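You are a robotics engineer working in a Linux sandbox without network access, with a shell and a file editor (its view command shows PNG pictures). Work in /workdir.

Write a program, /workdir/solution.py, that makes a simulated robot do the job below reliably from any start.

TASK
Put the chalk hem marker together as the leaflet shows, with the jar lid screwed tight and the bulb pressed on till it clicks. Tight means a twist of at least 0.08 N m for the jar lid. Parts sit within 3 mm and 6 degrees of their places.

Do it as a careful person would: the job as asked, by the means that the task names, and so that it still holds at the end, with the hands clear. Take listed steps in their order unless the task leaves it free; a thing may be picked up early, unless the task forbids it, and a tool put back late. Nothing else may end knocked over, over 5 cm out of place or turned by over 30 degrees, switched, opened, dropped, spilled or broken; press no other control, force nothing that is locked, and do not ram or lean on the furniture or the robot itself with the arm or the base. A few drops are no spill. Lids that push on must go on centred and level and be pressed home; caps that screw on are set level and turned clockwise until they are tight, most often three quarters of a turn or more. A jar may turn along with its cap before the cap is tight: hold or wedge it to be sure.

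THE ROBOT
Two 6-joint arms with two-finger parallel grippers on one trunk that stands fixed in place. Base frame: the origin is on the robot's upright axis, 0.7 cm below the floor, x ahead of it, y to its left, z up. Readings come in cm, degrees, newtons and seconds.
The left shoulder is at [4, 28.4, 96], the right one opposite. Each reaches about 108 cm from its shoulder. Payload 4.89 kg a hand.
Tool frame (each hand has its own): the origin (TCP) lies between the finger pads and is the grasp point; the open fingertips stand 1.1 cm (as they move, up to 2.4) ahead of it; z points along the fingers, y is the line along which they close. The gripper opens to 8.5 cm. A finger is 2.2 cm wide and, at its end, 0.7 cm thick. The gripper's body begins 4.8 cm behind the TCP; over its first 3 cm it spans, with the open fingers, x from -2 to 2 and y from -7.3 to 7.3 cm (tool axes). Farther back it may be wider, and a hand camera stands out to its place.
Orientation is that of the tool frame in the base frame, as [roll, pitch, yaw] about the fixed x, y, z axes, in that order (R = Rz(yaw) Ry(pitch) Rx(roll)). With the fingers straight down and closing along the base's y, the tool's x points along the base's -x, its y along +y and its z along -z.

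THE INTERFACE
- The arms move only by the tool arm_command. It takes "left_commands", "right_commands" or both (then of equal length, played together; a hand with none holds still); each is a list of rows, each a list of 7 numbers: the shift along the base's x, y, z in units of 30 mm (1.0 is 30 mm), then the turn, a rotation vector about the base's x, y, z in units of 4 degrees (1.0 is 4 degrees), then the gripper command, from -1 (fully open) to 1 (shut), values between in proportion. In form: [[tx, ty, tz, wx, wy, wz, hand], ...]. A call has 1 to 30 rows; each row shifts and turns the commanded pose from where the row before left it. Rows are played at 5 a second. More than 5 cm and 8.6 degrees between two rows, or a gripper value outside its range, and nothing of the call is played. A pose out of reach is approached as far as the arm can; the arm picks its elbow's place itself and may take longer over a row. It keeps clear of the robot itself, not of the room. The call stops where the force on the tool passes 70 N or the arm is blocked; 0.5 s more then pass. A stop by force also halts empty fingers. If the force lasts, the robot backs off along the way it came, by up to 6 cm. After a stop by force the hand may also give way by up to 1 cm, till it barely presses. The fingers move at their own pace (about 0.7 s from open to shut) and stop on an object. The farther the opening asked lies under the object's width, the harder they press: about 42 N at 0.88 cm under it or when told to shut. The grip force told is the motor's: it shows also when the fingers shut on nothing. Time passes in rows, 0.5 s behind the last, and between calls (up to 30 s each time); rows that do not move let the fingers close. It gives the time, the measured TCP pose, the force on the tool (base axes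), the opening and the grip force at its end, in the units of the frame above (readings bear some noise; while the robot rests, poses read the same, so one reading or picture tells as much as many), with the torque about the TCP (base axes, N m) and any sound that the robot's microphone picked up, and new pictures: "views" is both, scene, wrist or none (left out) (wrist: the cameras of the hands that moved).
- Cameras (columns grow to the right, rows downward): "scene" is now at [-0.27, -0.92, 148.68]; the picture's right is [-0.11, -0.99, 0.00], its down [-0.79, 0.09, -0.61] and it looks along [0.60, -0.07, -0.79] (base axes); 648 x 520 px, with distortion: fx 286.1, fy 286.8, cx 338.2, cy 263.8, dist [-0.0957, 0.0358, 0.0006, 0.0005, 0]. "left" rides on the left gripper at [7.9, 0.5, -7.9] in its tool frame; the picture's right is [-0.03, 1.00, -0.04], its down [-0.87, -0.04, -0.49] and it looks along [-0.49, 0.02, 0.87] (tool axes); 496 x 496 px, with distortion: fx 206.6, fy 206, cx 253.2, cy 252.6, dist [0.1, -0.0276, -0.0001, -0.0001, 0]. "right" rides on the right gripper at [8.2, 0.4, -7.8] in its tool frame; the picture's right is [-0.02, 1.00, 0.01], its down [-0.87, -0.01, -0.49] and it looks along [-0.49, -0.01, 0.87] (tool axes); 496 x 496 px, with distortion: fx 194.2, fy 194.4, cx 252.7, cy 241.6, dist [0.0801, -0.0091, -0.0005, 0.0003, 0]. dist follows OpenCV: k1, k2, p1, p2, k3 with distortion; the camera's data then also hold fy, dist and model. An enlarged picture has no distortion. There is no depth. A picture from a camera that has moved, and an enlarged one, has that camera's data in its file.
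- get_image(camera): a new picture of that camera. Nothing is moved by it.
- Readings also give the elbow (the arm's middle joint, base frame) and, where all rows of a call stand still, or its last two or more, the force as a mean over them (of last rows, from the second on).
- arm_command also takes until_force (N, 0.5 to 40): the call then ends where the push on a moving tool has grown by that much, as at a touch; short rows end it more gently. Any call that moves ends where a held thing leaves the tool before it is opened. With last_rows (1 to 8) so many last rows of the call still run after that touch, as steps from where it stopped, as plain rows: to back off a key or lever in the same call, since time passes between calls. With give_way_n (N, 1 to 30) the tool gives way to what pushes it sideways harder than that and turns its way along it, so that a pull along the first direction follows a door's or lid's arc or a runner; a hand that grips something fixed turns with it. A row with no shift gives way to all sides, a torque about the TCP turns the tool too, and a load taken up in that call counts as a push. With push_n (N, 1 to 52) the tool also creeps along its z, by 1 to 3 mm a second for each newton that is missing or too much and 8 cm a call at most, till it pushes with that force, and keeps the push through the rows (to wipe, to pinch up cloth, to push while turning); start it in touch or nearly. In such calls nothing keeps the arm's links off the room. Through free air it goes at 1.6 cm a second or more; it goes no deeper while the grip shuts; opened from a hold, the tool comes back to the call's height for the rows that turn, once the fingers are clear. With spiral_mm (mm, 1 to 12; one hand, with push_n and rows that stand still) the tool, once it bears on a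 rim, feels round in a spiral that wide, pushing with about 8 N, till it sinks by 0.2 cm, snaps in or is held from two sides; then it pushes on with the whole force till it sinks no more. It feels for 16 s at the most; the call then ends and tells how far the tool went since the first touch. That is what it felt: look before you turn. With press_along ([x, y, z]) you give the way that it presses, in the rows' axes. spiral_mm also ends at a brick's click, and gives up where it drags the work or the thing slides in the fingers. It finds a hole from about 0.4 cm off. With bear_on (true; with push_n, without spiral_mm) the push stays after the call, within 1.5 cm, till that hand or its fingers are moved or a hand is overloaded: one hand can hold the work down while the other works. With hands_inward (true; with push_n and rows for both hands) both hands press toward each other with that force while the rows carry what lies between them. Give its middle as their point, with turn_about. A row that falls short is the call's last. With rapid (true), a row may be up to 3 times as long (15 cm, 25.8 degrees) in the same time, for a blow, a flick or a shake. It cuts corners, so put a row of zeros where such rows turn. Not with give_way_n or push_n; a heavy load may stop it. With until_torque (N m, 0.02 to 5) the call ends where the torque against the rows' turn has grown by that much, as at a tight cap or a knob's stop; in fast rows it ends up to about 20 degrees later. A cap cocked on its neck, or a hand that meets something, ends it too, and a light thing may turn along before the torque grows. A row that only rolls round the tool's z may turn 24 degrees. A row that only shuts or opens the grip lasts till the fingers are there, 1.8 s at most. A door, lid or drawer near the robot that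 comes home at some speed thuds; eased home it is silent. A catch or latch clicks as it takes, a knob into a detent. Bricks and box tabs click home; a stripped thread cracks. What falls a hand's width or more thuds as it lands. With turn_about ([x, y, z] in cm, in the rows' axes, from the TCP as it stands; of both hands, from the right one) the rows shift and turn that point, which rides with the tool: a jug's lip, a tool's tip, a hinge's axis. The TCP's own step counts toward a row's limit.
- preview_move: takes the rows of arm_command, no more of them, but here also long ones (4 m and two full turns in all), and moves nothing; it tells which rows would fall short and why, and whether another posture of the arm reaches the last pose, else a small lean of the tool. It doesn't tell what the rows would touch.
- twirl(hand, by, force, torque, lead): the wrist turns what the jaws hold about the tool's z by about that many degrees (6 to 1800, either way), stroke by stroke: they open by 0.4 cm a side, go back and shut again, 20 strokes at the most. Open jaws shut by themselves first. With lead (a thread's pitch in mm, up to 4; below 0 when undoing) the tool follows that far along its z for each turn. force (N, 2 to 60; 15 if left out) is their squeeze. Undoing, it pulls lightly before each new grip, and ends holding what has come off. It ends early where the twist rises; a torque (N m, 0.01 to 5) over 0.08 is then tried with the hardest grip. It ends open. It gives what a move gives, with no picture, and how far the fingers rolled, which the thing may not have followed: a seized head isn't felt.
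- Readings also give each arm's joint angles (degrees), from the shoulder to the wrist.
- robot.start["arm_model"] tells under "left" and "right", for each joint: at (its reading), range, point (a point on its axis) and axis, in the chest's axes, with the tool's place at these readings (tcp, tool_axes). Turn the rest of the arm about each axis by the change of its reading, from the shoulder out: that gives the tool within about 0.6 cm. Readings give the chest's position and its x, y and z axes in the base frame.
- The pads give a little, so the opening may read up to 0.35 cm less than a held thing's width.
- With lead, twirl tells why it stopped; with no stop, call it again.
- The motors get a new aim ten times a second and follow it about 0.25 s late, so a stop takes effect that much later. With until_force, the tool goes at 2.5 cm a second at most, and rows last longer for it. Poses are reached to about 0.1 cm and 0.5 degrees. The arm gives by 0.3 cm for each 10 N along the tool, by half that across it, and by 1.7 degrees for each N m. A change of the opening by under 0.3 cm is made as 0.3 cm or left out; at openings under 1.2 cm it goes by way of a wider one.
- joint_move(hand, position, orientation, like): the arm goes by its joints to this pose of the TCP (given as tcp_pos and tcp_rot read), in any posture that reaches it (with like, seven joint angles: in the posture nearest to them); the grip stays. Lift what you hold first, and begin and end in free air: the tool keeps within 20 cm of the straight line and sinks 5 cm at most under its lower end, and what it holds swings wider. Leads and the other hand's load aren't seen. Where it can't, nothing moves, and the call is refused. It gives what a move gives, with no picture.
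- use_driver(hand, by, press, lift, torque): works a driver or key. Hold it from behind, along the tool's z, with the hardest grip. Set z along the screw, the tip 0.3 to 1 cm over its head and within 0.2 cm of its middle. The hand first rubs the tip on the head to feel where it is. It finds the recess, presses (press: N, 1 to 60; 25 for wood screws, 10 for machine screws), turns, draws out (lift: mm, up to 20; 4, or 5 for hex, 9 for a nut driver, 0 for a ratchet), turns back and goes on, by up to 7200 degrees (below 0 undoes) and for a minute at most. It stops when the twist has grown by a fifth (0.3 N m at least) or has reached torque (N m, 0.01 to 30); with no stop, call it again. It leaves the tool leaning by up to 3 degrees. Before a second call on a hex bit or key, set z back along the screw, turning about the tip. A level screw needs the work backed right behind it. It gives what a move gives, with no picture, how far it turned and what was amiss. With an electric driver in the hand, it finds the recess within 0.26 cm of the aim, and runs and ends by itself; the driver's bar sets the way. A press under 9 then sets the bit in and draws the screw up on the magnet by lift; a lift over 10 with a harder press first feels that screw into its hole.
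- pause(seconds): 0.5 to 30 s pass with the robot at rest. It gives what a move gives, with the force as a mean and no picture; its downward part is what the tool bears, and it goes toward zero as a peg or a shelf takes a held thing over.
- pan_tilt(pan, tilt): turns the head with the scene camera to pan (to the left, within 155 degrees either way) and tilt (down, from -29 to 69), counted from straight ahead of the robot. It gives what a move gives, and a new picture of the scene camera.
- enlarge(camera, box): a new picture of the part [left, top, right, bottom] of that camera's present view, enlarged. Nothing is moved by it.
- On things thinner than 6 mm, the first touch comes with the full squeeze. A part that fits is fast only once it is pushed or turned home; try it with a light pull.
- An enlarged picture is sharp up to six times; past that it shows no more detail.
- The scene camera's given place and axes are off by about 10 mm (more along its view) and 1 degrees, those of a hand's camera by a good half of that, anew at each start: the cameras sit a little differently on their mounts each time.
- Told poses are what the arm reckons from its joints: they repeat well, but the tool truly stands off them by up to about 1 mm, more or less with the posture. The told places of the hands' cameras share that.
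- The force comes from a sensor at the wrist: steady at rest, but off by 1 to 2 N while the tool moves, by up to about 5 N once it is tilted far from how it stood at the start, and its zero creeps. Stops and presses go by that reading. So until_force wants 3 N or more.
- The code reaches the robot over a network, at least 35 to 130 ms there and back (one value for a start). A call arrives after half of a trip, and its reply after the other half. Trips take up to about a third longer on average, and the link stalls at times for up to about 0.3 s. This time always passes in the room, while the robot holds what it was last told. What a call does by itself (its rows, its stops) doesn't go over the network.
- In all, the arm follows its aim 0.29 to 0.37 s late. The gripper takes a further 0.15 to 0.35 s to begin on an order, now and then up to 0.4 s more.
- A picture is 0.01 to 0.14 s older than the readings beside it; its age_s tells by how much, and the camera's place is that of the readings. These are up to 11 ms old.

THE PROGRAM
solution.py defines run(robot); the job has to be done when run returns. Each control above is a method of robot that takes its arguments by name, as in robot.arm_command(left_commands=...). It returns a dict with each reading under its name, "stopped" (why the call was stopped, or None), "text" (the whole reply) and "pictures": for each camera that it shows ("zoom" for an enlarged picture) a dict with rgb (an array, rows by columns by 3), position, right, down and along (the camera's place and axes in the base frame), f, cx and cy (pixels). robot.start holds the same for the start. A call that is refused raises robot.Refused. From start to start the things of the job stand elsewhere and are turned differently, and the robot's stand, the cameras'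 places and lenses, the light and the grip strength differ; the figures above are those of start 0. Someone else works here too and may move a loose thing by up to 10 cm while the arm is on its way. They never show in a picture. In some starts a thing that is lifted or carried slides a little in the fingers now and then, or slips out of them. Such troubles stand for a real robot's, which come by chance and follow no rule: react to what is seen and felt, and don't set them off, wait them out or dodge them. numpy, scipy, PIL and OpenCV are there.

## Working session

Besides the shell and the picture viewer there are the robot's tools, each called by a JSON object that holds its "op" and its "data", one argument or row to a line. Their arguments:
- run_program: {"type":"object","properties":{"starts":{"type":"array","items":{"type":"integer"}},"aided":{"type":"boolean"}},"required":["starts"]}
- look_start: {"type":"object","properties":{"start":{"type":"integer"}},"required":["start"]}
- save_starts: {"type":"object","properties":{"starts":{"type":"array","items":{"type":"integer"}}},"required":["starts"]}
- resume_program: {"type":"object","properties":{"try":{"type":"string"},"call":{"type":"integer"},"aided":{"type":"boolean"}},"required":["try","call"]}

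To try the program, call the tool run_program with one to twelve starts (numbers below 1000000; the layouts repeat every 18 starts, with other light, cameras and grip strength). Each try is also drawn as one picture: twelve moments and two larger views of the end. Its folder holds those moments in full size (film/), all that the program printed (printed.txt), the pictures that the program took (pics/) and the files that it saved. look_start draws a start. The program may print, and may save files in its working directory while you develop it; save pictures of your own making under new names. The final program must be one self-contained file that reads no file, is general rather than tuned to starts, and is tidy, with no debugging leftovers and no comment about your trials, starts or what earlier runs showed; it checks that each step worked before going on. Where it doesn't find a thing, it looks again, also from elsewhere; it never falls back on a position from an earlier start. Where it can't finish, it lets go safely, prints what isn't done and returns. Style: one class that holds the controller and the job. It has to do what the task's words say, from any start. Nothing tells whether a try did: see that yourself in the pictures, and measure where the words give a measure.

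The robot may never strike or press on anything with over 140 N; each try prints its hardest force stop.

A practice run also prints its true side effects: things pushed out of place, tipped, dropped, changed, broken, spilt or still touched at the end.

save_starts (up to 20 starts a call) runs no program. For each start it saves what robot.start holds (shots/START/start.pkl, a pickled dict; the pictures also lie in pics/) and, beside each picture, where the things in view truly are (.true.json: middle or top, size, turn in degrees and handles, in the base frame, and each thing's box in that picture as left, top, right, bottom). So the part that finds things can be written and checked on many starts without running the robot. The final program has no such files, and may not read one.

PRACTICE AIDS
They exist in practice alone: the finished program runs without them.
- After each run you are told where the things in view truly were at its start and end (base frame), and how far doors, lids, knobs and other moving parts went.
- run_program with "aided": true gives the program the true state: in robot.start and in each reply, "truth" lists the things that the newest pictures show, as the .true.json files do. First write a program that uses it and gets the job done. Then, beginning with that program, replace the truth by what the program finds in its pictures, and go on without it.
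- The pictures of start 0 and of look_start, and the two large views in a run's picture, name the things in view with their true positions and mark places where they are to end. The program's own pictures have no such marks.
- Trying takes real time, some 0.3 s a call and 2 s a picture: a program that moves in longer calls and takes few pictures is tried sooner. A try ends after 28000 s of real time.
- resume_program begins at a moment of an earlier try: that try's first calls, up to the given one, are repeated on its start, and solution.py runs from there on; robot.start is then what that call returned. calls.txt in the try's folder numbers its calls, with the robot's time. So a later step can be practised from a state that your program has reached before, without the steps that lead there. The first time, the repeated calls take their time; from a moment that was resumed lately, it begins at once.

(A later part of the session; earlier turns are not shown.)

```bash
cd /workdir && cat src/c_job.py | sed -n 420,820p; cat src/d_debug.py
```

```text
        overview.lens.error[:3] += (middle(foot) - middle(seen)) @ overview.told[:3, :3]
        overview.lens.error = fit([overview], [altered(foot, loose=np.zeros(7))])[0]

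    def survey(self):
        """Finds the parts and what stands round them."""
        self.park()
        self.measure_foot()
        foot = self.things[FOOT.name]
        wide = self.look('scene', middle(foot), 60)
        self.note(find_leaflet(wide, self.table, middle(foot)))
        for step in STEPS:
            self.locate(step.part)
        post = middle(self.things[POST.name])
        rest = self.spot('scene', REST, [(np.r_[post[:2], self.table], 18)])
        if rest and abs(carry(inv(rest.T), post)[1]) > 3.5:
            self.note(rest)
        self.room = free_room(wide, self.table, self.obstacles(LEAFLET))
        self.bench = cv2.convexHull(np.float32([middle(thing)[:2] for thing in self.obstacles()]))[:, 0]

    def review(self):
        """Looks afresh at the foot and at the parts still to come: any may have been moved."""
        foot, step = self.things[FOOT.name], STEPS[self.done]
        view = self.look('scene', np.r_[self.bench.mean(0), self.table], 34)
        for shape in [FOOT] + [later.part for later in STEPS[self.done:]]:
            known = altered(self.things[shape.name], loose=ANYWHERE)
            seen = self.doubted(track(view, known, Z, 3, 1, self.screens()))
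            turned = norm(turn_vector(seen.T[:3, :3] @ known.T[:3, :3].T)) > 4 and shape is FOOT
            masked = shape is not FOOT and 1 - in_sight(known, middle(known), eye_of(view)[:3, 3], self.marker())
            if seen.merit > shape.least - 1.5 * masked and not turned:
                continue
            below = np.r_[middle(known)[:2], self.table]
            if shape is FOOT:
                self.move_marker(self.locate(FOOT, [below]), foot)
            elif shape is step.part:
                self.locate(shape, [below, self.homes(step)[0][:3, 3]])
            else:
                self.note(self.spot('scene', shape, [(below, 16)]) or known)

    def move_marker(self, seen, foot):
        """Takes note that the foot, with all that is on it, has been moved along the table to where it is seen."""
        yaw = turn_vector(seen.T[:3, :3] @ foot.T[:3, :3].T)[2]
        motion = pose((middle(seen) - middle(foot)) * (1, 1, 0)) @ about(middle(foot), turn(Z, yaw))
        for thing in self.marker():
            self.note(altered(thing, T=motion @ thing.T))

    def take_stock(self):
        """After trouble: goes back over parts that have come off, and sees if the next is in its seat already."""
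        while self.done:
            known = altered(self.things[STEPS[self.done - 1].part.name], loose=ANYWHERE)
            view = self.look('scene', middle(known), known.model.radius + 4)
            fallen = track(view, known, Z, 3, 1.5, self.screens()).match < .5 and self.spot(
                'scene', known.model, self.areas())
            if not fallen or fallen.merit < known.model.least + .3:
                break
            self.note(fallen)
            self.done -= 1
        step = STEPS[self.done]
        if not self.engaged(step):
            seated = body(step.part, self.homes(step)[0] @ pose(step.stop * Z), self.size, loose=ANYWHERE)
            view = self.look('scene', middle(seated), step.part.radius + 4)
            if self.doubted(track(view, seated, Z, 3, 1, self.screens())).merit > step.part.least + .2:
                self.note(seated)

    # ------------------------------------------------------------ taking and leaving

    def offset(self, step):
        """How far the part is from sitting right: sideways, above its place, and in degrees; and that place."""
        part = self.things[step.part.name]
        T = self.tool(part.hand) @ part.T if part.hand else part.T
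        home = max(self.homes(step), key=lambda home: home[:3, 0] @ T[:3, 0])
        if step.part.spins > 4:
            home[:3, :3] = swing(T[:3, 2], home[:3, 2]) @ T[:3, :3]
        off = inv(home) @ T
        return Record(aside=norm(off[:2, 3]), above=off[2, 3], degrees=norm(turn_vector(off[:3, :3])), home=home)

    def engaged(self, step):
        off = self.offset(step)
        return off.aside < .5 and off.degrees < 9 and -.6 < off.above < step.entry - .15

    def approach(self, step):
        """Brings a hand before the part, measuring it from two sides on the way. Returns the plan."""
        name, views, plan = step.part.name, [], self.choose(step)
        for _ in range(6):
            hand, before = plan.hand, plan.pick.T @ pose(-APPROACH * Z)
            known = altered(self.things[name], loose=ON_AXIS if self.engaged(step) else ANYWHERE)
            self.jaws(hand, plan.pick.opening)
            self.bring(hand, before if views else self.viewpoint(hand, pose(4 * Z) @ before, known, middle(known), before))
            view = self.look(hand, middle(known), step.part.radius + (2 if views else 3.5))
            thing = track(view, known, Z, 30 / step.part.radius, 1 if views else 2.5, self.screens())
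            if not views and not self.engaged(step):
                level = self.table if bottom(known) < self.table + 2 else bottom(known)
                rival = identify(view, step.part, self.size, level, middle(known), self.screens())
                thing = rival if rival.merit > thing.merit + .05 else thing
            if thing.merit < step.part.least - .15:
                self.decoys.append((name, middle(known)))
                raise RuntimeError(f'the {name} is not where it was')
            unmoved = views and views[-1].lens is view.lens and norm(middle(thing) - middle(known)) < .8
            views = views[-1:] + [view] if unmoved else [view]
            fit(views, [thing], self.screens())
            self.note(thing)
            plan = self.choose(step)
            if unmoved and plan.hand == hand and alike(before, plan.pick.T @ pose(-APPROACH * Z), 2.5, 20):
                return plan
        raise RuntimeError(f'the pictures of the {name} do not agree')

    def take(self, step):
        """Grips the part where it lies. Returns the plan."""
        plan = self.approach(step)
        hand, thing = plan.hand, self.things[step.part.name]
        self.opening[hand] = plan.pick.opening
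        self.glide(hand, plan.pick.T @ pose(-(APPROACH - 1) * Z))
        if self.feel(hand, plan.pick.T, .4):
            self.glide(hand, pose(.3 * Z) @ self.tool(hand))
            if norm((self.tool(hand) - plan.pick.T)[:3, 3]) > .7:
                raise RuntimeError(f'the fingers met something on their way to the {step.part.name}')
        self.jaws(hand, 0)
        self.wait(hand, 2)
        if abs(self.width(hand) - plan.grasp.width) > (1.5 if step.part is BULB else .4):
            self.jaws(hand, max(plan.pick.opening, self.width(hand) + 1))
            raise RuntimeError(f'the fingers did not close on the {step.part.name} as they should')
        held = inv(self.tool(hand)) @ plan.pick.T @ inv(plan.grasp.T)
        self.note(altered(thing, T=held, hand=hand))
        self.source = plan.pick
        return plan

    def let_go(self, hand, opening):
        """Opens the fingers and draws them back along their length."""
        if load := self.load(hand):
            self.note(altered(load, T=self.tool(hand) @ load.T, hand=None))
        self.jaws(hand, opening)
        self.glide(hand, within_reach(hand, self.tool(hand) @ pose(-(APPROACH + 2) * Z)))

    def lift(self, hand, height):
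        self.glide(hand, within_reach(hand, pose(height * Z) @ self.tool(hand)), .7)

    def put_down(self, hand, site):
        """Sets the load on the table, by touch, at a pose that was planned for it."""
        self.travel(hand, within_reach(hand, pose(3 * Z) @ site.T))
        if not self.feel(hand, pose(Z) @ site.T, .3):
            self.feel(hand, pose(-.6 * Z) @ site.T, .15, 4)
        self.let_go(hand, site.opening)

    def set_aside(self, plan):
        self.lift(plan.hand, 3)
        self.put_down(plan.hand, plan.place)

    def make_room(self):
        """Sets aside, once each, later parts that the marker would shut in or that crowd the next part."""
        current = STEPS[self.done]
        for step in STEPS[self.done + 1:]:
            crowds = gap(part_balls(self.things[step.part.name]), [self.things[current.part.name]]) < 2
            if step.part.name not in self.shifted and (self.awkward(step) or crowds and self.awkward(current)):
                self.shifted.add(step.part.name)
                self.set_aside(self.take(step))

    # ------------------------------------------------------------ fitting parts

    def tool_at(self, step, home, height):
        """The tool's pose that holds the part this high above its place."""
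        return home @ pose(height * Z) @ inv(self.things[step.part.name].T)

    def in_fingers(self, view, gripped, width):
        """How a part of this width lies in the fingers: as it was gripped, unless it has clearly slid."""
        share, down = (self.width(gripped.hand) + .17) / width, -self.tool(gripped.hand)[2, :3]
        shown = altered(gripped, model=squashed(gripped.model, share)) if share < .97 else gripped
        still = best_fit([view], [altered(shown, loose=AS_GRIPPED)], self.screens())
        guesses = [self.load(gripped.hand).T] + [pose(fall * down) @ gripped.T for fall in (.6, 1.2, 1.8)]
        slid = max((track(view, altered(shown, T=T, loose=SLID), Y, 15, 1.5, self.screens()) for T in guesses),
                   key=lambda thing: thing.merit)
        return altered(slid if slid.merit > still.merit + .17 else still, model=gripped.model)

    def has_slid(self, plan):
        """Looks again at the part in the fingers. Returns whether it lies otherwise than before."""
        before = self.load(plan.hand)
        view = self.look(plan.hand, carry(self.tool(plan.hand), middle(before)), before.model.radius + 3)
        after = self.in_fingers(view, before, plan.grasp.width)
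        if slid := after.match > .5 and not alike(before.T, after.T, .25, 2):
            self.note(after)
        return slid

    def line_up(self, step, plan, from_aside):
        """Holds the part just over its seat, by pictures that show them both."""
        hand, views, seat = plan.hand, [], None
        gripped, known = self.things[step.part.name], altered(self.things[step.seat.name], loose=IN_STACK)
        for _ in range(5):
            home = self.homes(step)[plan.place.index]
            over, opening = self.tool_at(step, home, step.entry + 1.2), carry(home, step.entry * Z)
            if from_aside and not views:
                over = self.viewpoint(hand, pose(1.5 * Z) @ over, known, opening, over)
            self.travel(hand, over)
            held = carry(self.tool(hand), middle(gripped))
            view = self.look(hand, (held + opening) / 2, norm(held - opening) / 2 + 5)
            views = views[:1] + [view] if from_aside else [view]
            seat = seat or track_level(view, known, self.screens())
            if seat.match < .5:
                raise RuntimeError(f'the {step.seat.name} is not where it was')
            fit(views, [self.note(altered(seat))], self.screens(), .3)
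            if len(views) > from_aside:
                part, off = self.note(self.in_fingers(view, gripped, plan.grasp.width)), self.offset(step)
                if part.match > .5 and off.aside < .4 and off.degrees < 3 and off.above > step.entry + .4:
                    return
        raise RuntimeError(f'the {step.part.name} could not be lined up with the {step.seat.name}')

    def press(self, hand, axis, force):
        """Pushes against the axis with this force, then eases off by as much as the arm has given."""
        self.wait(hand, 8, push_n=force, press_along=(-axis).tolist())
        push = axis @ self.readings[f'{hand}_wrist_force']
        self.play(hand, [pose(axis * max(0, push - 2) * GIVE) @ self.tool(hand)] * 2)

    def enter(self, step, plan):
        """Feels the part into the mouth of its seat, trying a little to each side if it lands on the rim."""
        hand, inside = plan.hand, max(step.stop + .25, step.entry - .5)
        home, across = self.offset(step).home, self.tool(hand)[:3, 1]
        for forth, side in ((0, 0), (.2, 0), (-.2, 0), (0, .2), (0, -.2), (.4, 0), (-.4, 0)):
            aim = pose(forth * np.cross(Z, across) + side * across) @ home
            if forth or side:
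                self.lift(hand, .6)
            self.glide(hand, self.tool_at(step, aim, min(self.offset(step).above, step.entry + 1)), .4)
            self.feel(hand, self.tool_at(step, aim, step.entry - .7), .12, 5)
            if self.offset(step).above > inside:
                self.press(hand, home[:3, 2], 8)
            if self.offset(step).above < inside or self.has_slid(plan):
                break
        return self.offset(step).above < inside

    def push_in(self, step, hand):
        """Pushes the part down its seat till it goes no farther. Returns how far it is short of its stop."""
        axis = self.offset(step).home[:3, 2]
        for _ in range(6):
            before = self.offset(step).above - step.stop
            at_stop = pose(-before * axis) @ self.tool(hand)
            if before < 1 or not self.feel(hand, pose(.4 * axis) @ at_stop, .25, 7):
                self.feel(hand, pose(-.5 * axis) @ at_stop, .12, 5)
            self.press(hand, axis, 10)
            short = self.offset(step).above - step.stop
            if short < .15 or short > before - .3:
                break
        return short

    def sink(self, step, plan):
        """Takes the part down to its stop. Where it binds, it is set square and then rocked to and fro."""
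        hand = plan.hand
        for rock in (0, 2, -2, 4, -4, 0):
            if self.push_in(step, hand) < .3:
                break
            if not rock:
                self.has_slid(plan)
            held, off = self.tool(hand) @ self.load(hand).T, self.offset(step)
            square = turn(self.tool(hand)[:3, 1], rock) @ off.home[:3, :3] @ held[:3, :3].T
            self.glide(hand, about(carry(held, Z * (step.entry - off.above) / 2), square) @ self.tool(hand), .2)
        return -.9 < self.offset(step).above - step.stop < .3

    def click_on(self, step, hand):
        """Presses the bulb on, harder each time, till it clicks. Returns whether it did."""
        for force in (18, 26, 34, 43, 52):
            if not self.clicked:
                self.press(hand, self.offset(step).home[:3, 2], force)
        return self.clicked

    def press_home(self, step, plan):
        return self.sink(step, plan) and (step.part is not BULB or self.click_on(step, plan.hand))

    def insert(self, step, plan):
        """Carries the part to its seat and pushes it in. Once in, it is not drawn out: the seat might come along."""
        self.clicked = False
        for from_aside in (step.blind, True, True):
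            self.line_up(step, plan, from_aside)
            if self.enter(step, plan) and self.press_home(step, plan):
                return
            self.has_slid(plan)
            if self.engaged(step) or self.clicked:
                return
            self.lift(plan.hand, step.entry + 2 - self.offset(step).above)
        raise RuntimeError(f'the {step.part.name} does not go in')

    def inspect(self, step, hand):
        """Measures, from two sides, how the part sits that the hand has just let go."""
        part, here = self.things[step.part.name], self.tool(hand)
        origin, radius = part.T[:3, 3], min(step.part.radius, step.seat.radius) + 5
        views = [self.look(hand, origin + Z, radius)]
        self.travel(hand, self.viewpoint(hand, pose(Z) @ here, part, origin, here))
        views.append(self.look(hand, origin + Z, radius))
        seat, off = altered(self.things[step.seat.name], loose=IN_STACK), self.offset(step)
        poses = [off.home @ pose(height * Z) for height in (0, step.stop, off.above)]
        upright = best_fit(views, [altered(part, T=T, loose=SEATED) for T in poses], self.screens())
        askew = best_fit(views, [altered(part, T=T, loose=ANYWHERE) for T in poses + [part.T]], self.screens())
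        part = askew if askew.merit > upright.merit + .15 else upright
        if part.match < .45:
            raise RuntimeError(f'the {step.part.name} is not seen on the {step.seat.name}')
        fit(views, [self.note(part), self.note(seat)], self.screens(), .3)
        # The next part must face the way the foot does, whichever way round this one went in.
        part.T = max(spun(part.T, step.part), key=lambda T: T[:3, 0] @ seat.T[:3, 0])
        return self.offset(step)

    def put_in(self, step):
        """Takes the part from wherever it is and puts it in its seat; one that is in it already is pressed home."""
        for _ in range(4):
            plan = self.take(step)
            if plan.direct:
                break
            self.set_aside(plan)
        else:
            raise RuntimeError(f'the {step.part.name} cannot be carried to its place')
        hand, again = plan.hand, self.engaged(step)
        if again:
            self.press_home(step, plan)
        else:
            self.lift(hand, 4)
            self.insert(step, plan)
        self.let_go(hand, plan.place.opening)
        off = self.inspect(step, hand)
        if off.aside > .45 or off.above > step.stop + (.5 if again else .3) or off.degrees > (9 if again else 6):
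            raise RuntimeError(f'the {step.part.name} does not sit right')
        if step.part is BULB and not self.clicked and not again:
            raise RuntimeError('the bulb has not clicked')

    def twist(self, hand):
        return -self.tool(hand)[:3, 2] @ self.readings[f'{hand}_torque']

    def screw_tight(self, step):
        """Runs the lid down its thread, then tightens it by feel while pressing the marker to the table."""
        plan = self.take(altered(step, lean=8))
        hand, lid = plan.hand, self.things[LID.name]
        self.note(altered(lid, T=self.tool(hand) @ lid.T, hand=None))
        home = self.offset(step).home
        for by in (300, 900):
            self.call('twirl', hand=hand, by=by, force=20, torque=.06, lead=3)
            self.jaws(hand, plan.pick.opening)
            height = (self.tool(hand) - home @ plan.grasp.T)[:3, 3] @ home[:3, 2]
            self.feel(hand, self.tool(hand) @ pose((height - .05) * Z), .15)
        self.note(altered(lid, T=home, hand=None))
        self.jaws(hand, 0)
        self.wait(hand, 3)
        zero = self.twist(hand)
        for _ in range(20):
            ahead = self.tool(hand) @ pose(R=turn(Z, 2))
            self.play(hand, [ahead] * 3, push_n=6)
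            if self.twist(hand) - zero > TIGHT:
                break
        twist = self.twist(hand) - zero
        self.let_go(hand, plan.pick.opening)
        off = self.inspect(step, hand)
        if twist < TIGHT or off.above > .3 or off.degrees > 6:
            raise RuntimeError('the lid is not screwed down')
        print(f'The lid is tight at {twist:.2f} N m.')

    # ------------------------------------------------------------ the whole job

    def stand_back(self):
        """Sets down what is carried, and frees and parks both hands."""
        for hand in SIDE:
            if self.load(hand) and not self.engaged(STEPS[self.done]):
                self.lift(hand, 2)
                self.put_down(hand, self.source)
            elif self.tool(hand)[2, 3] < self.table + 35:
                self.let_go(hand, max(self.width(hand) + 1.2 * (self.opening[hand] == 0), 3))
        self.park()

    def advance(self):
        """Does the next step."""
        self.park()
        if self.bench is None:
            self.survey()
        else:
            self.review()
        self.make_room()
        step = STEPS[self.done]
        if step.part is not LID or not self.engaged(step):
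            self.put_in(step)
        if step.part is LID:
            self.screw_tight(step)
        print(f'The {step.part.name} is on the {step.seat.name}.')
        self.done += 1

    def succeeds(self, action):
        try:
            action()
        except Exception as trouble:
            print(f'Trouble: {trouble}.')
            return False
        return True

    def run(self):
        troubles = 0
        while self.done < len(STEPS) and troubles < MOST_TROUBLES:
            if not self.succeeds(self.advance):
                troubles += 1
                if not any(self.succeeds(self.stand_back) for _ in range(3)):
                    break
                if self.bench is not None:
                    self.succeeds(self.take_stock)
        self.succeeds(self.park)
        if self.done < len(STEPS):
            print('Not done:', ', '.join(step.part.name for step in STEPS[self.done:]))


def run(robot):
    HemMarkerJob(robot).run()
from c_job import *
#>>>
import pickle, time, traceback
np.set_printoptions(precision=2, suppress=True, linewidth=200)
NAMES = {'foot': 'hem marker foot', 'post': 'ruled post', 'slider': 'nozzle slider', 'jar': 'chalk jar', 'lid': 'jar lid', 'bulb': 'puffer bulb', 'post rest': 'post rest'}
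LOG = []; VIEWS = []; JOB = []; FITS = []
def log(*a): LOG.append(f"{JOB[0].readings['t']:6.1f} #{JOB[0].n} " + ' '.join(f'{x:.2f}' if isinstance(x, float) else str(x) for x in a))
def brief(t): return dict(name=t.model.name, T=t.T.copy(), size=t.size, hand=t.hand, loose=t.loose, match=t.match, merit=getattr(t, 'merit', 0))
def err(t, view=None):
    tr = (VIEWS[view.k]['truth'] if view else JOB[0].truth).get(NAMES.get(t.model.name))
    if not tr: return ''
    T = ((view.tools[t.hand] if view else JOB[0].tool(t.hand)) @ t.T) if t.hand else t.T
    return f"err {carry(T, t.model.middle * t.size) - tr['centre']} tilt {angle(T[:3, 2], Z):.1f}/{tr['tilt']} yaw {np.degrees(np.arctan2(T[1, 0], T[0, 0])):.1f}/{tr['yaw']}"
def wrap(name):
    f = globals()[name]
    def g(view, *a):
        g.depth[0] += 1; r = f(view, *a); g.depth[0] -= 1
        if isinstance(view, list): view = view[-1]
        if not g.depth[0]:
            log(f'  {name} v{view.k}', r.model.name, 'merit', float(r.merit), 'match', float(r.match), middle(r), 'up', r.T[2, :3], err(r, view)); VIEWS[view.k]['fits'].append(brief(r))
        return r
    g.depth = DEPTH; globals()[name] = g
DEPTH = [0]
for n in ('track', 'identify', 'find_leaflet', 'best_fit'): wrap(n)
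class Debug(HemMarkerJob):
    n = 0
    def call(self, control, **a):
        self.n += 1; r = super().call(control, **a)
        if control == 'enlarge': self.truth = {}
        for t in r.get('truth') or []: self.truth[t['name']] = t
        if control == 'enlarge':
            p = dict(r['pictures']['zoom']); p['rgb'] = cv2.imencode('.png', p['rgb'])[1]
            p.update(cam=a['camera'], tcps={h: self.tool(h) for h in SIDE}, widths={h: self.width(h) for h in SIDE}, truth=dict(self.truth), things={k: brief(t) for k, t in self.things.items()}, fits=[], lens=dict(vars(altered(self.lenses[a['camera']], error=self.lenses[a['camera']].error.copy()))), table=self.table, size=self.size); VIEWS.append(p)
        heard = [l for l in r['text'].splitlines() if l.startswith('heard')]
        o = {k: v for k, v in a.items() if 'commands' not in k and k != 'press_along'}
        if control in ('arm_command', 'twirl') and (o or r['stopped'] or heard):
            h = a.get('hand') or ('left' if 'left_commands' in a else 'right'); s = ''
            if self.load(h) and self.done < 5: off = self.offset(STEPS[self.done]); s = f'above {off.above:.2f} aside {off.aside:.2f}'
            log('   ', control, o, (r['stopped'] or '')[-45:], heard or '', self.tool(h)[:3, 3], 'F', r[h + '_wrist_force'], 'M', r[h + '_torque'], 'w', self.width(h), s, r.get('fingers rolled', ''), r.get('strokes', ''))
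        return r
    def look(self, *a):
        v = super().look(*a); v.k = len(VIEWS) - 1; return v
    def note(self, t):
        log('  note', t.model.name, t.hand or '', middle(t), 'match', float(t.match), 'size', f'{t.size:.3f}', err(t)); return super().note(t)
    def calibrate(self, h):
        c = self.lenses[h].checks; super().calibrate(h)
        if not c: log('calibrated', h, self.lenses[h].checks, self.lenses[h].error)
    def choose(self, step):
        t0 = time.process_time(); p = super().choose(step)
        log('  plan', p.hand, 'direct' if p.direct else 'RELAY', 'cost', float(p.cost), float(p.pick.cost), float(p.place.cost), 'tcp', p.grasp.T[:3, 3], 'x', p.grasp.T[:3, 0], 'lean', round(angle(p.pick.T[:3, 2], -Z)), round(angle(p.place.T[:3, 2], -Z)), 'open', float(p.pick.opening), f'{time.process_time() - t0:.1f}s'); return p
    def inspect(self, step, hand):
        o = super().inspect(step, hand); t = self.things[step.part.name]; log('INSPECT', step.part.name, f'v{len(VIEWS) - 1}', 'aside', float(o.aside), 'above', float(o.above), 'deg', float(o.degrees), 'match', float(t.match), 'ASKEW' if t.loose is ANYWHERE else '', err(t)); VIEWS[-1]['fits'].append(brief(t)); VIEWS[-2]['fits'].append(brief(t)); return o
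    def succeeds(self, action):
        def a():
            try: action()
            except Exception as e: log('TROUBLE', str(e) if isinstance(e, RuntimeError) else traceback.format_exc(), self.width('left'), self.width('right')); raise
        return super().succeeds(a)
MOST_TROUBLES = 5
def traced(name):
    f = getattr(Debug, name)
    def g(self, *a, **k):
        log(name, *[getattr(getattr(x, 'part', x), 'name', '') for x in a], f'cpu {time.process_time():.0f}'); return f(self, *a, **k)
    setattr(Debug, name, g)
for n in ('survey', 'review', 'locate', 'take', 'line_up', 'sink', 'take_stock', 'enter', 'put_down', 'let_go', 'screw_tight', 'has_slid', 'push_in', 'set_aside'):
    if hasattr(Debug, n): traced(n)
def run(robot):
    job = Debug(robot); job.truth = {}; JOB.append(job)
    try: job.run()
    except Exception: print(traceback.format_exc()[-900:]); log(traceback.format_exc())
    print('t', job.readings['t'], 'views', len(VIEWS), 'calls', job.n, f'cpu {time.process_time():.0f}')
    open('log.txt', 'w').write('\n'.join(LOG) + '\n'); pickle.dump(VIEWS, open('views.pkl', 'wb'))
```

```bash
cd /workdir && cat src/b_vision.py
```

```text
from a_geometry import *
#>>>


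def finger_pads(width):
    tip = fingertip(width)
    return model('pads', [solid(box(2.1, thick, tip - 3.87, tip - .42, 0, side * (width / 2 + y))
                                + rect(1.7, thick, tip - .22, 0, side * (width / 2 + y)), 'plain')
                          for side in (-1, 1) for y, thick in ((.09, .18), (.44, .52))])


def finger_links(width):
    """What carries the pads, as far as it hides things from a camera."""
    tip, y = fingertip(width), width / 2
    return model('links', [solid(points, 'dark') for side in (-1, 1) for points in (
        rect(1.6, .7, tip - .4, 0, side * (y + 1.1)) + rect(1.6, 1.1, tip - 4, 0, side * (y + 1.3)),
        rect(1.6, 3.2, tip - 4.1, 0, side * (y + 1.7)) + rect(4, 1.3, tip - 6, 0, side * (y + .5))
        + rect(4, 6.4, -6, 0, side * 3.7))])


def body(shape, T, size=1., hand=None, loose=None):
    """A model at a pose: in the base frame, or in the tool frame of the hand that holds it.

    loose tells how far a fit may shift it, turn it and change its size (seven spreads).
    """
    return Record(model=shape, T=T, size=size, hand=hand, loose=loose, match=0.)


def altered(record, **changes):
    return Record(**{**vars(record), **changes})


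def middle(thing):
    return carry(thing.T, thing.model.middle * thing.size)


def bottom(thing):
    return carry(thing.T, thing.model.corners * thing.size)[:, 2].min()


def hidden(shape, points, eye):
    """Which points the model hides from the eye, all in the model's frame."""
    rays, through = eye - points, 0
    for piece in shape.pieces:
        sign = 1 if piece.paint else -1
        outside = points @ piece.planes[:, :3].T + piece.planes[:, 3] + .004 * sign
        rate = rays @ piece.planes[:, :3].T + 1e-12
        cut = -outside / rate
        inside = np.where(rate > 0, cut, 1).min(1) - np.where(rate < 0, cut, 0).max(1)
        through = through + sign * inside.clip(0)
    return through * norm(rays, axis=1) > .01


def outline(shape, eye, spacing):
    """Points along the edges that show from the eye, and the edges' directions."""
    starts, ends = [], []
    for piece in shape.pieces:
        facing = np.einsum('ekj,ej->ek', piece.sides, eye - piece.starts) > 0
        if piece.paint:
            shows = (facing[:, 0] != facing[:, 1]) | (piece.sharp & facing[:, 0])
        else:
            shows = piece.starts[:, 2] == piece.ends[:, 2]
        starts.append(piece.starts[shows])
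        ends.append(piece.ends[shows])
    spans, ends = np.vstack(ends) - np.vstack(starts), np.vstack(ends)
    run = np.cumsum(norm(spans, axis=1))
    at = np.arange(spacing / 2, run[-1], spacing)
    edge = np.searchsorted(run, at)
    directions = unit(spans[edge])
    points = ends[edge] - directions * (run[edge] - at)[:, None]
    seen = ~hidden(shape, points, eye)
    return points[seen], directions[seen]


def in_sight(thing, point, eye, screens):
    """The share of a thing's edges round a point that the screens leave open to an eye."""
    edges = outline(thing.model, carry(inv(thing.T), eye) / thing.size, .3)[0]
    edges = carry(thing.T, edges * thing.size)
    edges = edges[norm(edges - point, axis=1) < 7.5]
    seen = np.ones(len(edges), bool)
    for screen in screens:
        back = inv(screen.T)
        seen &= ~hidden(screen.model, carry(back, edges) / screen.size, carry(back, eye) / screen.size)
    return seen.sum() / (len(seen) + 1)


# ---------------------------------------------------------------- pictures

def camera_pose(picture):
    return pose(picture['position'], np.c_[picture['right'], picture['down'], picture['along']])


def make_view(picture, lens, tools, widths):
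    """An undistorted picture, with what is needed to measure in it."""
    rgb = picture['rgb'].astype(np.float32)
    tone = np.log(rgb + 20)
    samples = tone[::6, ::6].reshape(-1, 3)
    grey = np.median(samples[samples[:, 2] >= np.percentile(samples[:, 2], 55)], axis=0)
    fingers = [body(make(widths[hand]), np.eye(4), hand=hand)
               for hand in SIDE for make in (finger_pads, finger_links)]
    return Record(edges=cv2.GaussianBlur(np.log(rgb + 60), (0, 0), .8), tone=tone - grey, lens=lens,
                  told=camera_pose(picture), f=picture['f'], tools=tools, fingers=fingers,
                  centre=np.array([picture['cx'], picture['cy']]) - .5, extent=np.array(rgb.shape[1::-1]))


def eye_of(view):
    """The camera's pose, corrected by what has been learnt about its mount."""
    return view.told @ pose(view.lens.error[:3], cv2.Rodrigues(np.radians(view.lens.error[3:]))[0])


def frame_of(view, thing):
    """From the frame in which a thing's pose is given to the camera's."""
    return inv(eye_of(view)) @ (view.tools[thing.hand] if thing.hand else np.eye(4))


def pixels(view, points):
    return points[..., :2] / points[..., 2:].clip(.5) * view.f + view.centre


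def on_level(view, pixel, z):
    eye = eye_of(view)
    ray = eye[:3, :3] @ np.r_[(pixel - view.centre) / view.f, 1]
    return eye[:3, 3] + ray * (z - eye[2, 3]) / min(ray[2], -1e-3)


def seen_edges(view, thing, others, spacing):
    """A thing's edge points in the camera's frame, their pixels and their normals there."""
    T = frame_of(view, thing) @ thing.T
    points, directions = outline(thing.model, inv(T)[:3, 3] / thing.size, spacing)
    points, directions = carry(T, points * thing.size), directions @ T[:3, :3].T
    at = pixels(view, points)
    seen = ((at > 4) & (at < view.extent - 5)).all(1) & (points[:, 2] > 3)
    for other in others:
        back = inv(frame_of(view, other) @ other.T)
        centre = carry(inv(back), other.model.middle * other.size)
        if (norm(np.cross(unit(points), centre), axis=1) < other.model.radius * other.size).any():
            seen &= ~hidden(other.model, carry(back, points) / other.size, back[:3, 3] / other.size)
    along = unit(pixels(view, points + .01 * directions) - at)
    return points[seen], at[seen], along[seen, ::-1] * (1, -1)


def silhouettes(view, thing):
    """The paint and the outline in pixels of each piece of a thing that is before the camera."""
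    T = frame_of(view, thing) @ thing.T
    pieces = [(piece.paint, carry(T, piece.corners * thing.size)) for piece in thing.model.pieces if piece.paint]
    return [(paint, cv2.convexHull(np.float32(pixels(view, corners)))[:, 0])
            for paint, corners in pieces if corners[:, 2].min() > 1]


def fill(image, polygon, value):
    cv2.fillConvexPoly(image, np.int32(np.round(polygon * 16)), value, cv2.LINE_8, 4)


def nearest_edges(view, at, normals, reach):
    """How far along each normal the picture has an edge (pixels), and whether it has one."""
    steps = np.arange(-reach - 2, reach + 3)
    profile = 0
    for aside in (-2, 0, 2):
        grid = np.float32((at + aside * normals[:, ::-1] * (1, -1))[:, None] + normals[:, None] * steps[:, None])
        profile = profile + cv2.remap(view.edges, grid, None, cv2.INTER_LINEAR, borderMode=cv2.BORDER_REPLICATE) / 3
    slope = norm(profile[:, 2:] - profile[:, :-2], axis=2)
    before, here, after, steps = slope[:, :-2], slope[:, 1:-1], slope[:, 2:], steps[2:-2]
    merit = ((here >= before) & (here > after) & (here > .03)) * np.sqrt(here) * np.exp(-1.5 * (steps / reach) ** 2)
    best = np.arange(len(at)), merit.argmax(1)
    between = (before - after)[best] / ((before - 2 * here + after)[best] - 1e-9) / 2
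    return steps[best[1]] + between.clip(-.5, .5), merit[best] > 0


def fit(views, things, others=(), reach=.5):
    """Moves the things till their edges lie on those in the views, all of one camera.

    Each thing's match becomes the share of its edges that the pictures bear out.
    Returns what the views tell about the camera's mount: its error and how sure that is.
    """
    lens = altered(views[0].lens)
    views = [altered(view, lens=lens) for view in views]
    first, n = [altered(thing) for thing in things], 7 * len(things)
    prior = np.diag(np.r_[np.concatenate([thing.loose for thing in things]) + 1e-5, np.ones(6)] ** -2.)
    prior[n:, n:], known = lens.sureness, lens.error
    change = np.zeros(n + 6)
    for span, strict in zip(np.geomspace(reach, .08, 12), np.linspace(.4, 3, 12)):
        normal, pull = prior.copy(), -prior @ change
        for k, thing in enumerate(things):
            hits = [np.zeros(5)]
            for view in views:
                screens = [other for other in (*things, *others, *view.fingers)
                           if other.model.name != thing.model.name]
                points, at, normals = seen_edges(view, thing, screens, thing.model.radius / 40)
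                if len(at) < 5:
                    continue
                grain = points[:, 2] / view.f
                steps = max(3, int(span / grain.mean()))
                off, found = nearest_edges(view, at, normals, steps)
                hits.append(found & (np.abs(off) < np.maximum(1., .04 / grain)))
                way = np.c_[normals, -(normals * points[:, :2]).sum(1) / points[:, 2]]
                frame = frame_of(view, thing)
                arm = points - carry(frame, middle(thing))
                J = np.zeros((len(at), n + 6))
                J[:, 7 * k:7 * k + 7] = np.c_[way @ frame[:3, :3], np.radians(np.cross(arm, way)) @ frame[:3, :3],
                                              (way * arm).sum(1)]
                J[:, n:] = -np.c_[way, np.radians(np.cross(points, way))]
                weight = (found / (1 + (strict * off / steps) ** 2) / np.maximum(.08, 2 * grain)) ** 2
                normal += J.T * weight @ J
                pull += J.T * weight @ (off * grain)
            thing.match = np.concatenate(hits).mean()
        change += np.linalg.solve(normal, pull)
        lens.error = known + change[n:]
        for thing, was, step in zip(things, first, change[:n].reshape(-1, 7)):
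            R = cv2.Rodrigues(np.radians(step[3:6]))[0] @ was.T[:3, :3]
            thing.size = was.size + step[6]
            thing.T = pose(middle(was) + step[:3] - R @ thing.model.middle * thing.size, R)
    return lens.error, inv(inv(normal)[n:, n:])


def paint_maps(tone):
    """How much each pixel looks like each paint, from 0 to 1."""
    def ramp(value, low, high):
        return np.clip((value - low) / (high - low), 0, 1)

    r, g, b = cv2.split(tone)
    red = ramp(r - g - .7 * (g - b).clip(0), .1, .4)
    neutral = ramp(np.abs(r - b) + np.abs(r - g), .35, .15)
    busy = cv2.GaussianBlur(np.abs(g - cv2.GaussianBlur(g, (0, 0), 2)).clip(0, .06), (0, 0), 1.5)
    wood = ramp(g - b, .06, .18) * ramp(r, -.7, -.3) * (1 - red)
    return {'red': red, 'blue': ramp(b - r, .06, .25), 'dark': ramp(np.maximum(r, b), -.35, -.7), 'wood': wood,
            'ruled': wood * ramp(r - g, .3, .15) * ramp(g - b, .7, .4), 'brass': ramp(g - b, .25, .6),
            'white': neutral * ramp(g + 6 * busy, -.15, .4), 'plain': 0 * g}


def shrunk(view, scale, corner, extent):
    """A part of the picture at a coarser scale, from a corner in the coarse pixels."""
    tone = cv2.GaussianBlur(view.tone, (0, 0), max(.4 / scale, .3))
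    return cv2.warpAffine(tone, np.c_[np.eye(2) * scale, -corner], tuple(int(v) for v in extent),
                          borderMode=cv2.BORDER_REPLICATE)


def search(view, guesses, reach, others=()):
    """Slides each guess up to reach across the picture. Returns them so placed, best first."""
    thing = guesses[0]
    frame = frame_of(view, thing)
    centre = carry(frame, middle(thing))
    per_cm = 14 / thing.model.radius ** .55
    scale = per_cm * centre[2] / view.f
    slack = int(reach * per_cm) + 1
    half = int((thing.model.radius * 1.3 + max(norm(middle(g) - middle(thing)) for g in guesses)) * per_cm) + 4
    corner = pixels(view, centre) * scale - half
    tone = shrunk(view, scale, corner - slack, [2 * (half + slack)] * 2)
    free = np.zeros(tone.shape[:2], np.float32)
    fill(free, np.array([(0, 0), (1, 0), (1, 1), (0, 1)]) * view.extent * scale - corner + slack, 1)
    for other in (*others, *view.fingers):
        if other.hand and other.model.name != thing.model.name:
            for _, polygon in silhouettes(view, other):
                fill(free, polygon * scale - corner + slack, 0)
    smooth = cv2.GaussianBlur(tone, (0, 0), .7)
    gx, gy = cv2.Sobel(smooth, -1, 1, 0), cv2.Sobel(smooth, -1, 0, 1)
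    slants = np.dstack([(gx * gx - gy * gy).sum(2), (2 * gx * gy).sum(2)])
    slants *= (free / ((gx * gx + gy * gy).sum(2) + .15))[..., None]
    paints = paint_maps(tone)
    placed = []
    for guess in guesses:
        _, at, normals = seen_edges(view, guess, (), 1 / per_cm)
        column, row = np.round(at * scale - corner).astype(int).clip(0, 2 * half - 1).T
        strokes = np.zeros((2 * half, 2 * half, 2), np.float32)
        strokes[row, column] = np.c_[normals[:, 0] ** 2 - normals[:, 1] ** 2, 2 * normals.prod(1)]
        score = cv2.matchTemplate(slants, strokes, cv2.TM_CCORR) / (strokes.any(2).sum() + 10)
        areas = {}
        for paint, polygon in silhouettes(view, guess):
            fill(areas.setdefault(paint, np.zeros_like(strokes[..., 0])), polygon * scale - corner, 1)
        for share, (paint, area) in zip((.5, .6 if 'brass' in areas else .2), areas.items()):
            rim = cv2.dilate(area, np.ones((7, 7))) - area
            score += share * cv2.matchTemplate(paints[paint] * free, area / (area.sum() + 1) - rim / (rim.sum() + 1),
                                               cv2.TM_CCORR)
        _, best, _, spot = cv2.minMaxLoc(score)
        shift = np.r_[np.array(spot) - slack, 0] * carry(frame, middle(guess))[2] / (view.f * scale) @ frame[:3, :3]
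        placed.append(altered(guess, T=pose(shift) @ guess.T, score=best))
    return sorted(placed, key=lambda guess: -guess.score)


# ---------------------------------------------------------------- the table from above

PLAN_CORNER, PLAN_CELLS, PLAN_CELL = np.array([15., -100]), (230, 340), .5


def plan_view(view, image, z):
    """The image as it would lie on the level z, seen from straight above."""
    to_camera = inv(eye_of(view))[:3] @ [[PLAN_CELL, 0, PLAN_CORNER[0]], [0, PLAN_CELL, PLAN_CORNER[1]],
                                         [0, 0, z], [0, 0, 1]]
    to_pixels = np.array([[view.f, 0, view.centre[0]], [0, view.f, view.centre[1]], [0, 0, 1]]) @ to_camera
    return cv2.warpPerspective(np.float32(image), to_pixels, PLAN_CELLS, flags=cv2.INTER_LINEAR | cv2.WARP_INVERSE_MAP)


def covered(view, things):
    mask = np.zeros(view.extent[::-1], np.float32)
    for thing in things:
        for _, polygon in silhouettes(view, thing):
            fill(mask, polygon, 1)
    return mask


def blobs(view, shape, z, others, count):
    """The places on the level z that stand out most in the model's paint."""
    paint = paint_maps(view.tone)[shape.pieces[0].paint]
    plan = plan_view(view, cv2.GaussianBlur(paint, (0, 0), 1.5), z)
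    spread = np.median(np.ptp(shape.corners, axis=0)) ** .7 / 2.2 / PLAN_CELL
    merit = cv2.GaussianBlur(plan, (0, 0), spread) - cv2.GaussianBlur(plan, (0, 0), 2 * spread)
    merit *= cv2.erode(plan_view(view, 1 - covered(view, (*others, *view.fingers)), z), np.ones((3, 3)))
    rows, columns = np.nonzero((merit == cv2.dilate(merit, np.ones((13, 13)))) & (merit > .02))
    order = np.argsort(-merit[rows, columns])[:count]
    return np.c_[np.c_[columns, rows][order] * PLAN_CELL + PLAN_CORNER, np.full(len(order), z)]


def resting(shape, size, level, up, yaw, place):
    """The model lying on a level, with its direction `up` upward and its middle over a place."""
    R = turn(Z, yaw) @ swing(up, Z)
    origin = place - R @ shape.middle * size
    origin[2] = level - (shape.corners @ R[2]).min() * size
    return body(shape, pose(origin, R), size, loose=[1, 1, 1, 4, 4, 10, 0])


def all_yaws(shape, size, level, lie, place):
    return [resting(shape, size, level, lie[0], yaw, place) for yaw in np.arange(0, lie[1], 36 / shape.radius)]


def lowered(view, thing, z):
    """The thing moved along the line of sight till its middle is on the level z."""
    spot = on_level(view, pixels(view, carry(frame_of(view, thing), middle(thing))), z)
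    return altered(thing, T=pose(spot - middle(thing)) @ thing.T)


def resized(view, thing, size):
    """A thing of another size that looks just the same in this view."""
    eye = eye_of(view)[:3, 3]
    return altered(thing, size=size, T=pose(eye + (thing.T[:3, 3] - eye) * size / thing.size, thing.T[:3, :3]))


def levelled(thing):
    return altered(thing, T=about(middle(thing), swing(thing.T[:3, 2], Z)) @ thing.T)


def variations(thing, axis, angles, shifts=((0, 0, 0),)):
    """The thing, shifted and turned about its middle in these ways; the least changed first."""
    return [altered(thing, T=pose(shift) @ about(middle(thing), turn(axis, degrees)) @ thing.T)
            for shift in shifts for degrees in sorted(angles, key=abs)]


def best_fit(views, guesses, others):
    """Fits each guess to the views, and returns the one of most merit."""
    fitted = [altered(guess) for guess in guesses]
    for thing in fitted:
        fit(views, [thing], others)
        thing.merit = thing.match + np.mean([search(view, [thing], 0, others)[0].score for view in views])
    return max(fitted, key=lambda thing: thing.merit)


def track(view, thing, axis, degrees, reach, others):
    """Finds a thing again that may have shifted a little, or turned a little about an axis."""
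    sight = unit(middle(thing) - inv(frame_of(view, thing))[:3, 3])
    guesses = variations(thing, axis, np.linspace(-degrees, degrees, 7), np.outer((0, -.7, .7), sight))
    return best_fit([view], [thing] + search(view, guesses, reach, others)[:3], others)


def track_level(view, thing, others):
    """Finds a thing again that stands at a known height but may be a little to one side."""
    shifts = [(x, y, 0) for x, y in product((0, -.5, .5), repeat=2)]
    guesses = search(view, variations(thing, Z, (-3, 0, 3), shifts), 1.5, others)[:3]
    return best_fit([view], [thing] + [lowered(view, guess, middle(thing)[2]) for guess in guesses], others)


def identify(view, shape, size, level, place, others):
    """How a model lies near a place on a level, or a little above it on top of something."""
    found = []
    for lie in shape.lies:
        guesses = all_yaws(shape, size, level + .6 * (shape is POST), lie, place)
        ranked = [lowered(view, guess, middle(guesses[0])[2]) for guess in search(view, guesses, 3.5, others)]
        rivals = [guess for guess in ranked if norm(turn_vector(guess.T[:3, :3] @ ranked[0].T[:3, :3].T)) > 45]
        for guess in ranked[:1] + rivals[:1]:
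            found.append(track(view, guess, Z, 20 / shape.radius, .6, others))
            found[-1].merit -= .2 * (lie is not shape.lies[0])
    return max(found, key=lambda thing: thing.merit)


def find_leaflet(view, table, near):
    """The leaflet, by its pattern of ink and blank paper, with that pattern's contrast as its merit."""
    ink = cv2.GaussianBlur(np.clip(-view.tone[..., 1], 0, .8) / .8, (0, 0), view.f / 130)
    marks = np.c_[LEAFLET_INK + LEAFLET_BLANK, np.zeros(len(LEAFLET_INK + LEAFLET_BLANK))]
    weights = np.r_[np.full(len(LEAFLET_INK), 1 / len(LEAFLET_INK)),
                    np.full(len(LEAFLET_BLANK), -2 / len(LEAFLET_BLANK))]
    places = np.mgrid[-20:60, -60:60, 0:1].reshape(3, -1).T + np.r_[near[:2], table]
    found = []
    for yaw, size in product(range(-165, -10, 3), (.93, .97, 1.01, 1.05, 1.09)):
        R = turn(Z, yaw) @ turn(X, LEAFLET_SLOPE)
        at = pixels(view, carry(inv(eye_of(view)), places)[:, None] + size * marks @ R.T @ eye_of(view)[:3, :3])
        merit = cv2.remap(ink, np.float32(at), None, cv2.INTER_LINEAR) @ weights
        found.append(altered(body(LEAFLET, pose(places[merit.argmax()], R), size), merit=merit.max()))
    return max(found, key=lambda leaflet: leaflet.merit)


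def free_room(view, table, known):
    """For each cell of the plan, how far it is to anything but bare table and the known things."""
    tone = cv2.GaussianBlur(view.tone, (0, 0), 1.2)
    rough = norm(tone - cv2.GaussianBlur(tone, (0, 0), 3), axis=2) > .15
    bare = ~rough & (np.ptp(tone, axis=2) < .22) & (tone[..., 1] > -.75)
    halo = np.ones((int(view.f / 25),) * 2)
    plan = plan_view(view, np.maximum(bare, cv2.dilate(covered(view, known), halo)), table)
    return cv2.distanceTransform(cv2.medianBlur(np.uint8(plan > .5), 3), cv2.DIST_L2, 5) * PLAN_CELL


def plan_values(plan, points):
    column, row = np.round((points[:, :2] - PLAN_CORNER) / PLAN_CELL).astype(int).clip(0, np.array(PLAN_CELLS) - 1).T
    return plan[row, column]


# ---------------------------------------------------------------- room for the arms

@lru_cache
def hand_balls(width):
    """Balls (x, y, z, radius) that stand for the gripper and its camera, in the tool frame."""
    tip, y = fingertip(width), width / 2
    half = np.array([(x, y + out, tip - back, 0) for x in (-1.1, 0, 1.1) for out, count in ((0, 7), (.7, 4))
                     for back in np.linspace(0, 3.8, count)]
                    + [(0, y + .85, tip - 1.2, .5), (0, y + 1.1, tip - 2.6, .75), (0, y + 1.7, tip - 4.6, 1.3),
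                       (.7, y + 1.9, tip - 6.5, 1.4), (-.7, y + 1.9, tip - 6.5, 1.4), (0, 5, -7.2, 2.2), (0, 1.5, -7, 2.3)])
    return np.vstack([half, half * (1, -1, 1, 1), (8.6, 0, -9, 3.2), (5, 0, -11.5, 2.5),
                      (0, 0, -11, 4.3), (0, 0, -15, 4.6), (0, 0, -19.5, 5), (0, 0, -28, 5.5)])


def moved_balls(T, balls):
    return np.c_[carry(T, balls[:, :3]), balls[:, 3]]


def arm_balls(hand, joints):
    corners = arm_posture(hand, joints)[1]
    return np.vstack([np.c_[np.linspace(a, b, count), np.full(count, radius)] for a, b, count, radius
                      in zip(corners, corners[1:], (6, 2, 7, 3, 2), (7, 7, 5.5, 5.5, 5.5))])


@lru_cache
def robot_balls(hand):
    """What a working arm has to keep clear of: the head, its mast and the other arm, parked."""
    other = 'right' if hand == 'left' else 'left'
    return np.vstack([moved_balls(arm_posture(other, PARKED)[0], np.array([(0, 0, -z, 9) for z in (2, 10, 20)])),
                      arm_balls(other, PARKED), [(-6, 0, z, 9) for z in range(100, 160, 10)]])


def part_balls(thing):
    """Balls strung along a part's length that enclose it, in the frame that it is given in."""
    extent = np.ptp(thing.model.corners, axis=0)
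    half = np.eye(3)[extent.argmax()] * (extent.max() - np.median(extent)) / 2
    centres = np.linspace(thing.model.middle - half, thing.model.middle + half, 9)
    return np.c_[carry(thing.T, centres * thing.size), np.full(9, .65 * np.median(extent))]


def gap(balls, things):
    """The least distance between the balls and the things, up to 5 cm."""
    least = 5.
    for thing in things:
        near = balls[norm(balls[:, :3] - middle(thing), axis=1) < thing.model.radius + balls[:, 3] + least]
        local = (near[:, :3] - thing.T[:3, 3]) @ thing.T[:3, :3]
        for piece in thing.model.pieces:
            if piece.paint and len(near):
                outside = (local @ piece.planes[:, :3].T + piece.planes[:, 3] * thing.size).max(1)
                least = min(least, (outside - near[:, 3]).min())
    return least


def grasps(shape, size):
    """The ways in which the tool can hold a part, each with the tool's pose in the part's frame.

    It counts against a way if the hand's camera looks straight down the part and misses its lower end.
    """
    for way, side, lean in product(shape.grips, (1, -1), range(0, 360, 15)):
        y, width = side * way.across, way.width * size
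        z = turn(way.across, lean) @ unit(y * y[2] - Z)
        tcp = way.point * size + z * (way.depth - fingertip(width))
        T = pose(tcp, np.c_[np.cross(y, z), y, z])
        if gap(moved_balls(T, hand_balls(width + .5)), [body(shape, np.eye(4), size)]) > .2:
            yield Record(T=T, width=width, cost=way.cost + max(0, 33 - angle(carry(T, (8, 0, -8)), Z)) / 8)


def spun(thing_pose, shape):
    """The poses in which a part is the same as in this one."""
    return [thing_pose @ pose(R=turn(Z, 360 * k / shape.spins)) for k in range(shape.spins)]


def straight(A, B, step):
    """Poses that lead evenly from A to B."""
    shift, twist = B[:3, 3] - A[:3, 3], turn_vector(B[:3, :3] @ A[:3, :3].T)
    count = int(max(norm(shift) / step, norm(twist) / min(6, 5 * step))) + 1
    return [pose(A[:3, 3] + shift * k / count, turn(twist, norm(twist) * k / count) @ A[:3, :3])
            for k in range(1, count + 1)]


def route(hand, stations):
    """Poses through the stations: straight lines, turning as the joints would. None if out of reach."""
    path = []
    for A, B in zip(stations, stations[1:]):
        a, b = arm_joints(hand, A), arm_joints(hand, B)
        if a is None or b is None:
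            return None
        d = b - a
        turning = np.abs([d[0], d[1] + d[2] - d[3], d[4], d[5]]).sum()
        count = int(np.ceil(max(norm(B[:3, 3] - A[:3, 3]) / 2.8, turning / 5.2) - 1e-6))
        for share in (1 - np.cos(np.linspace(0, np.pi, count + 1)[1:])) / 2:
            path.append(pose(A[:3, 3] + (B - A)[:3, 3] * share, arm_posture(hand, a + d * share)[0][:3, :3]))
    path = path or stations[-1:]
    joints = [arm_joints(hand, T) for T in stations[:1] + path]
    if any(q is None for q in joints) or np.abs(np.diff(joints, axis=0)).max() > 60:
        return None
    return path


def within_reach(hand, T):
    """The pose, drawn toward the shoulder as far as the arm needs."""
    for _ in range(40):
        joints = arm_joints(hand, T)
        if joints is not None and joints[2] > 10:
            break
        T = pose(unit((shoulder(hand) - T[:3, 3]) * (1, 1, 0))) @ T
    return T


def ways(hand, start, goal, laden):
    """Lists of stations that lead from start to goal: the lowest first, detours last.

    A load stays near the table till it is close to its goal, so that it cannot fall far.
    """
    back = (start - goal)[:3, 3] * (1, 1, 0)
    if laden and goal[2, 3] > start[2, 3] + 8:
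        for short, rise in product((0, 7, 13, 20), (2, 6)):
            top = pose(unit(back) * min(short, norm(back))) @ goal
            yield [start, pose(rise * Z) @ start, pose((start[2, 3] + rise - top[2, 3]) * Z) @ top, top, goal]
    for rise in (0, 5, 10, 16, 23, 31, 40):
        level = min(start[2, 3], goal[2, 3]) + rise
        above = [within_reach(hand, pose(Z * (level - T[2, 3])) @ T) for T in (start, goal) if T[2, 3] < level]
        yield [start, *above, goal]
    for far, end, yaw, rise in product((10, 20), (start, goal), range(0, 360, 60), (1, 0)):
        yield [start, pose(far * (turn(Z, yaw) @ X + rise * Z)) @ end, goal]
```

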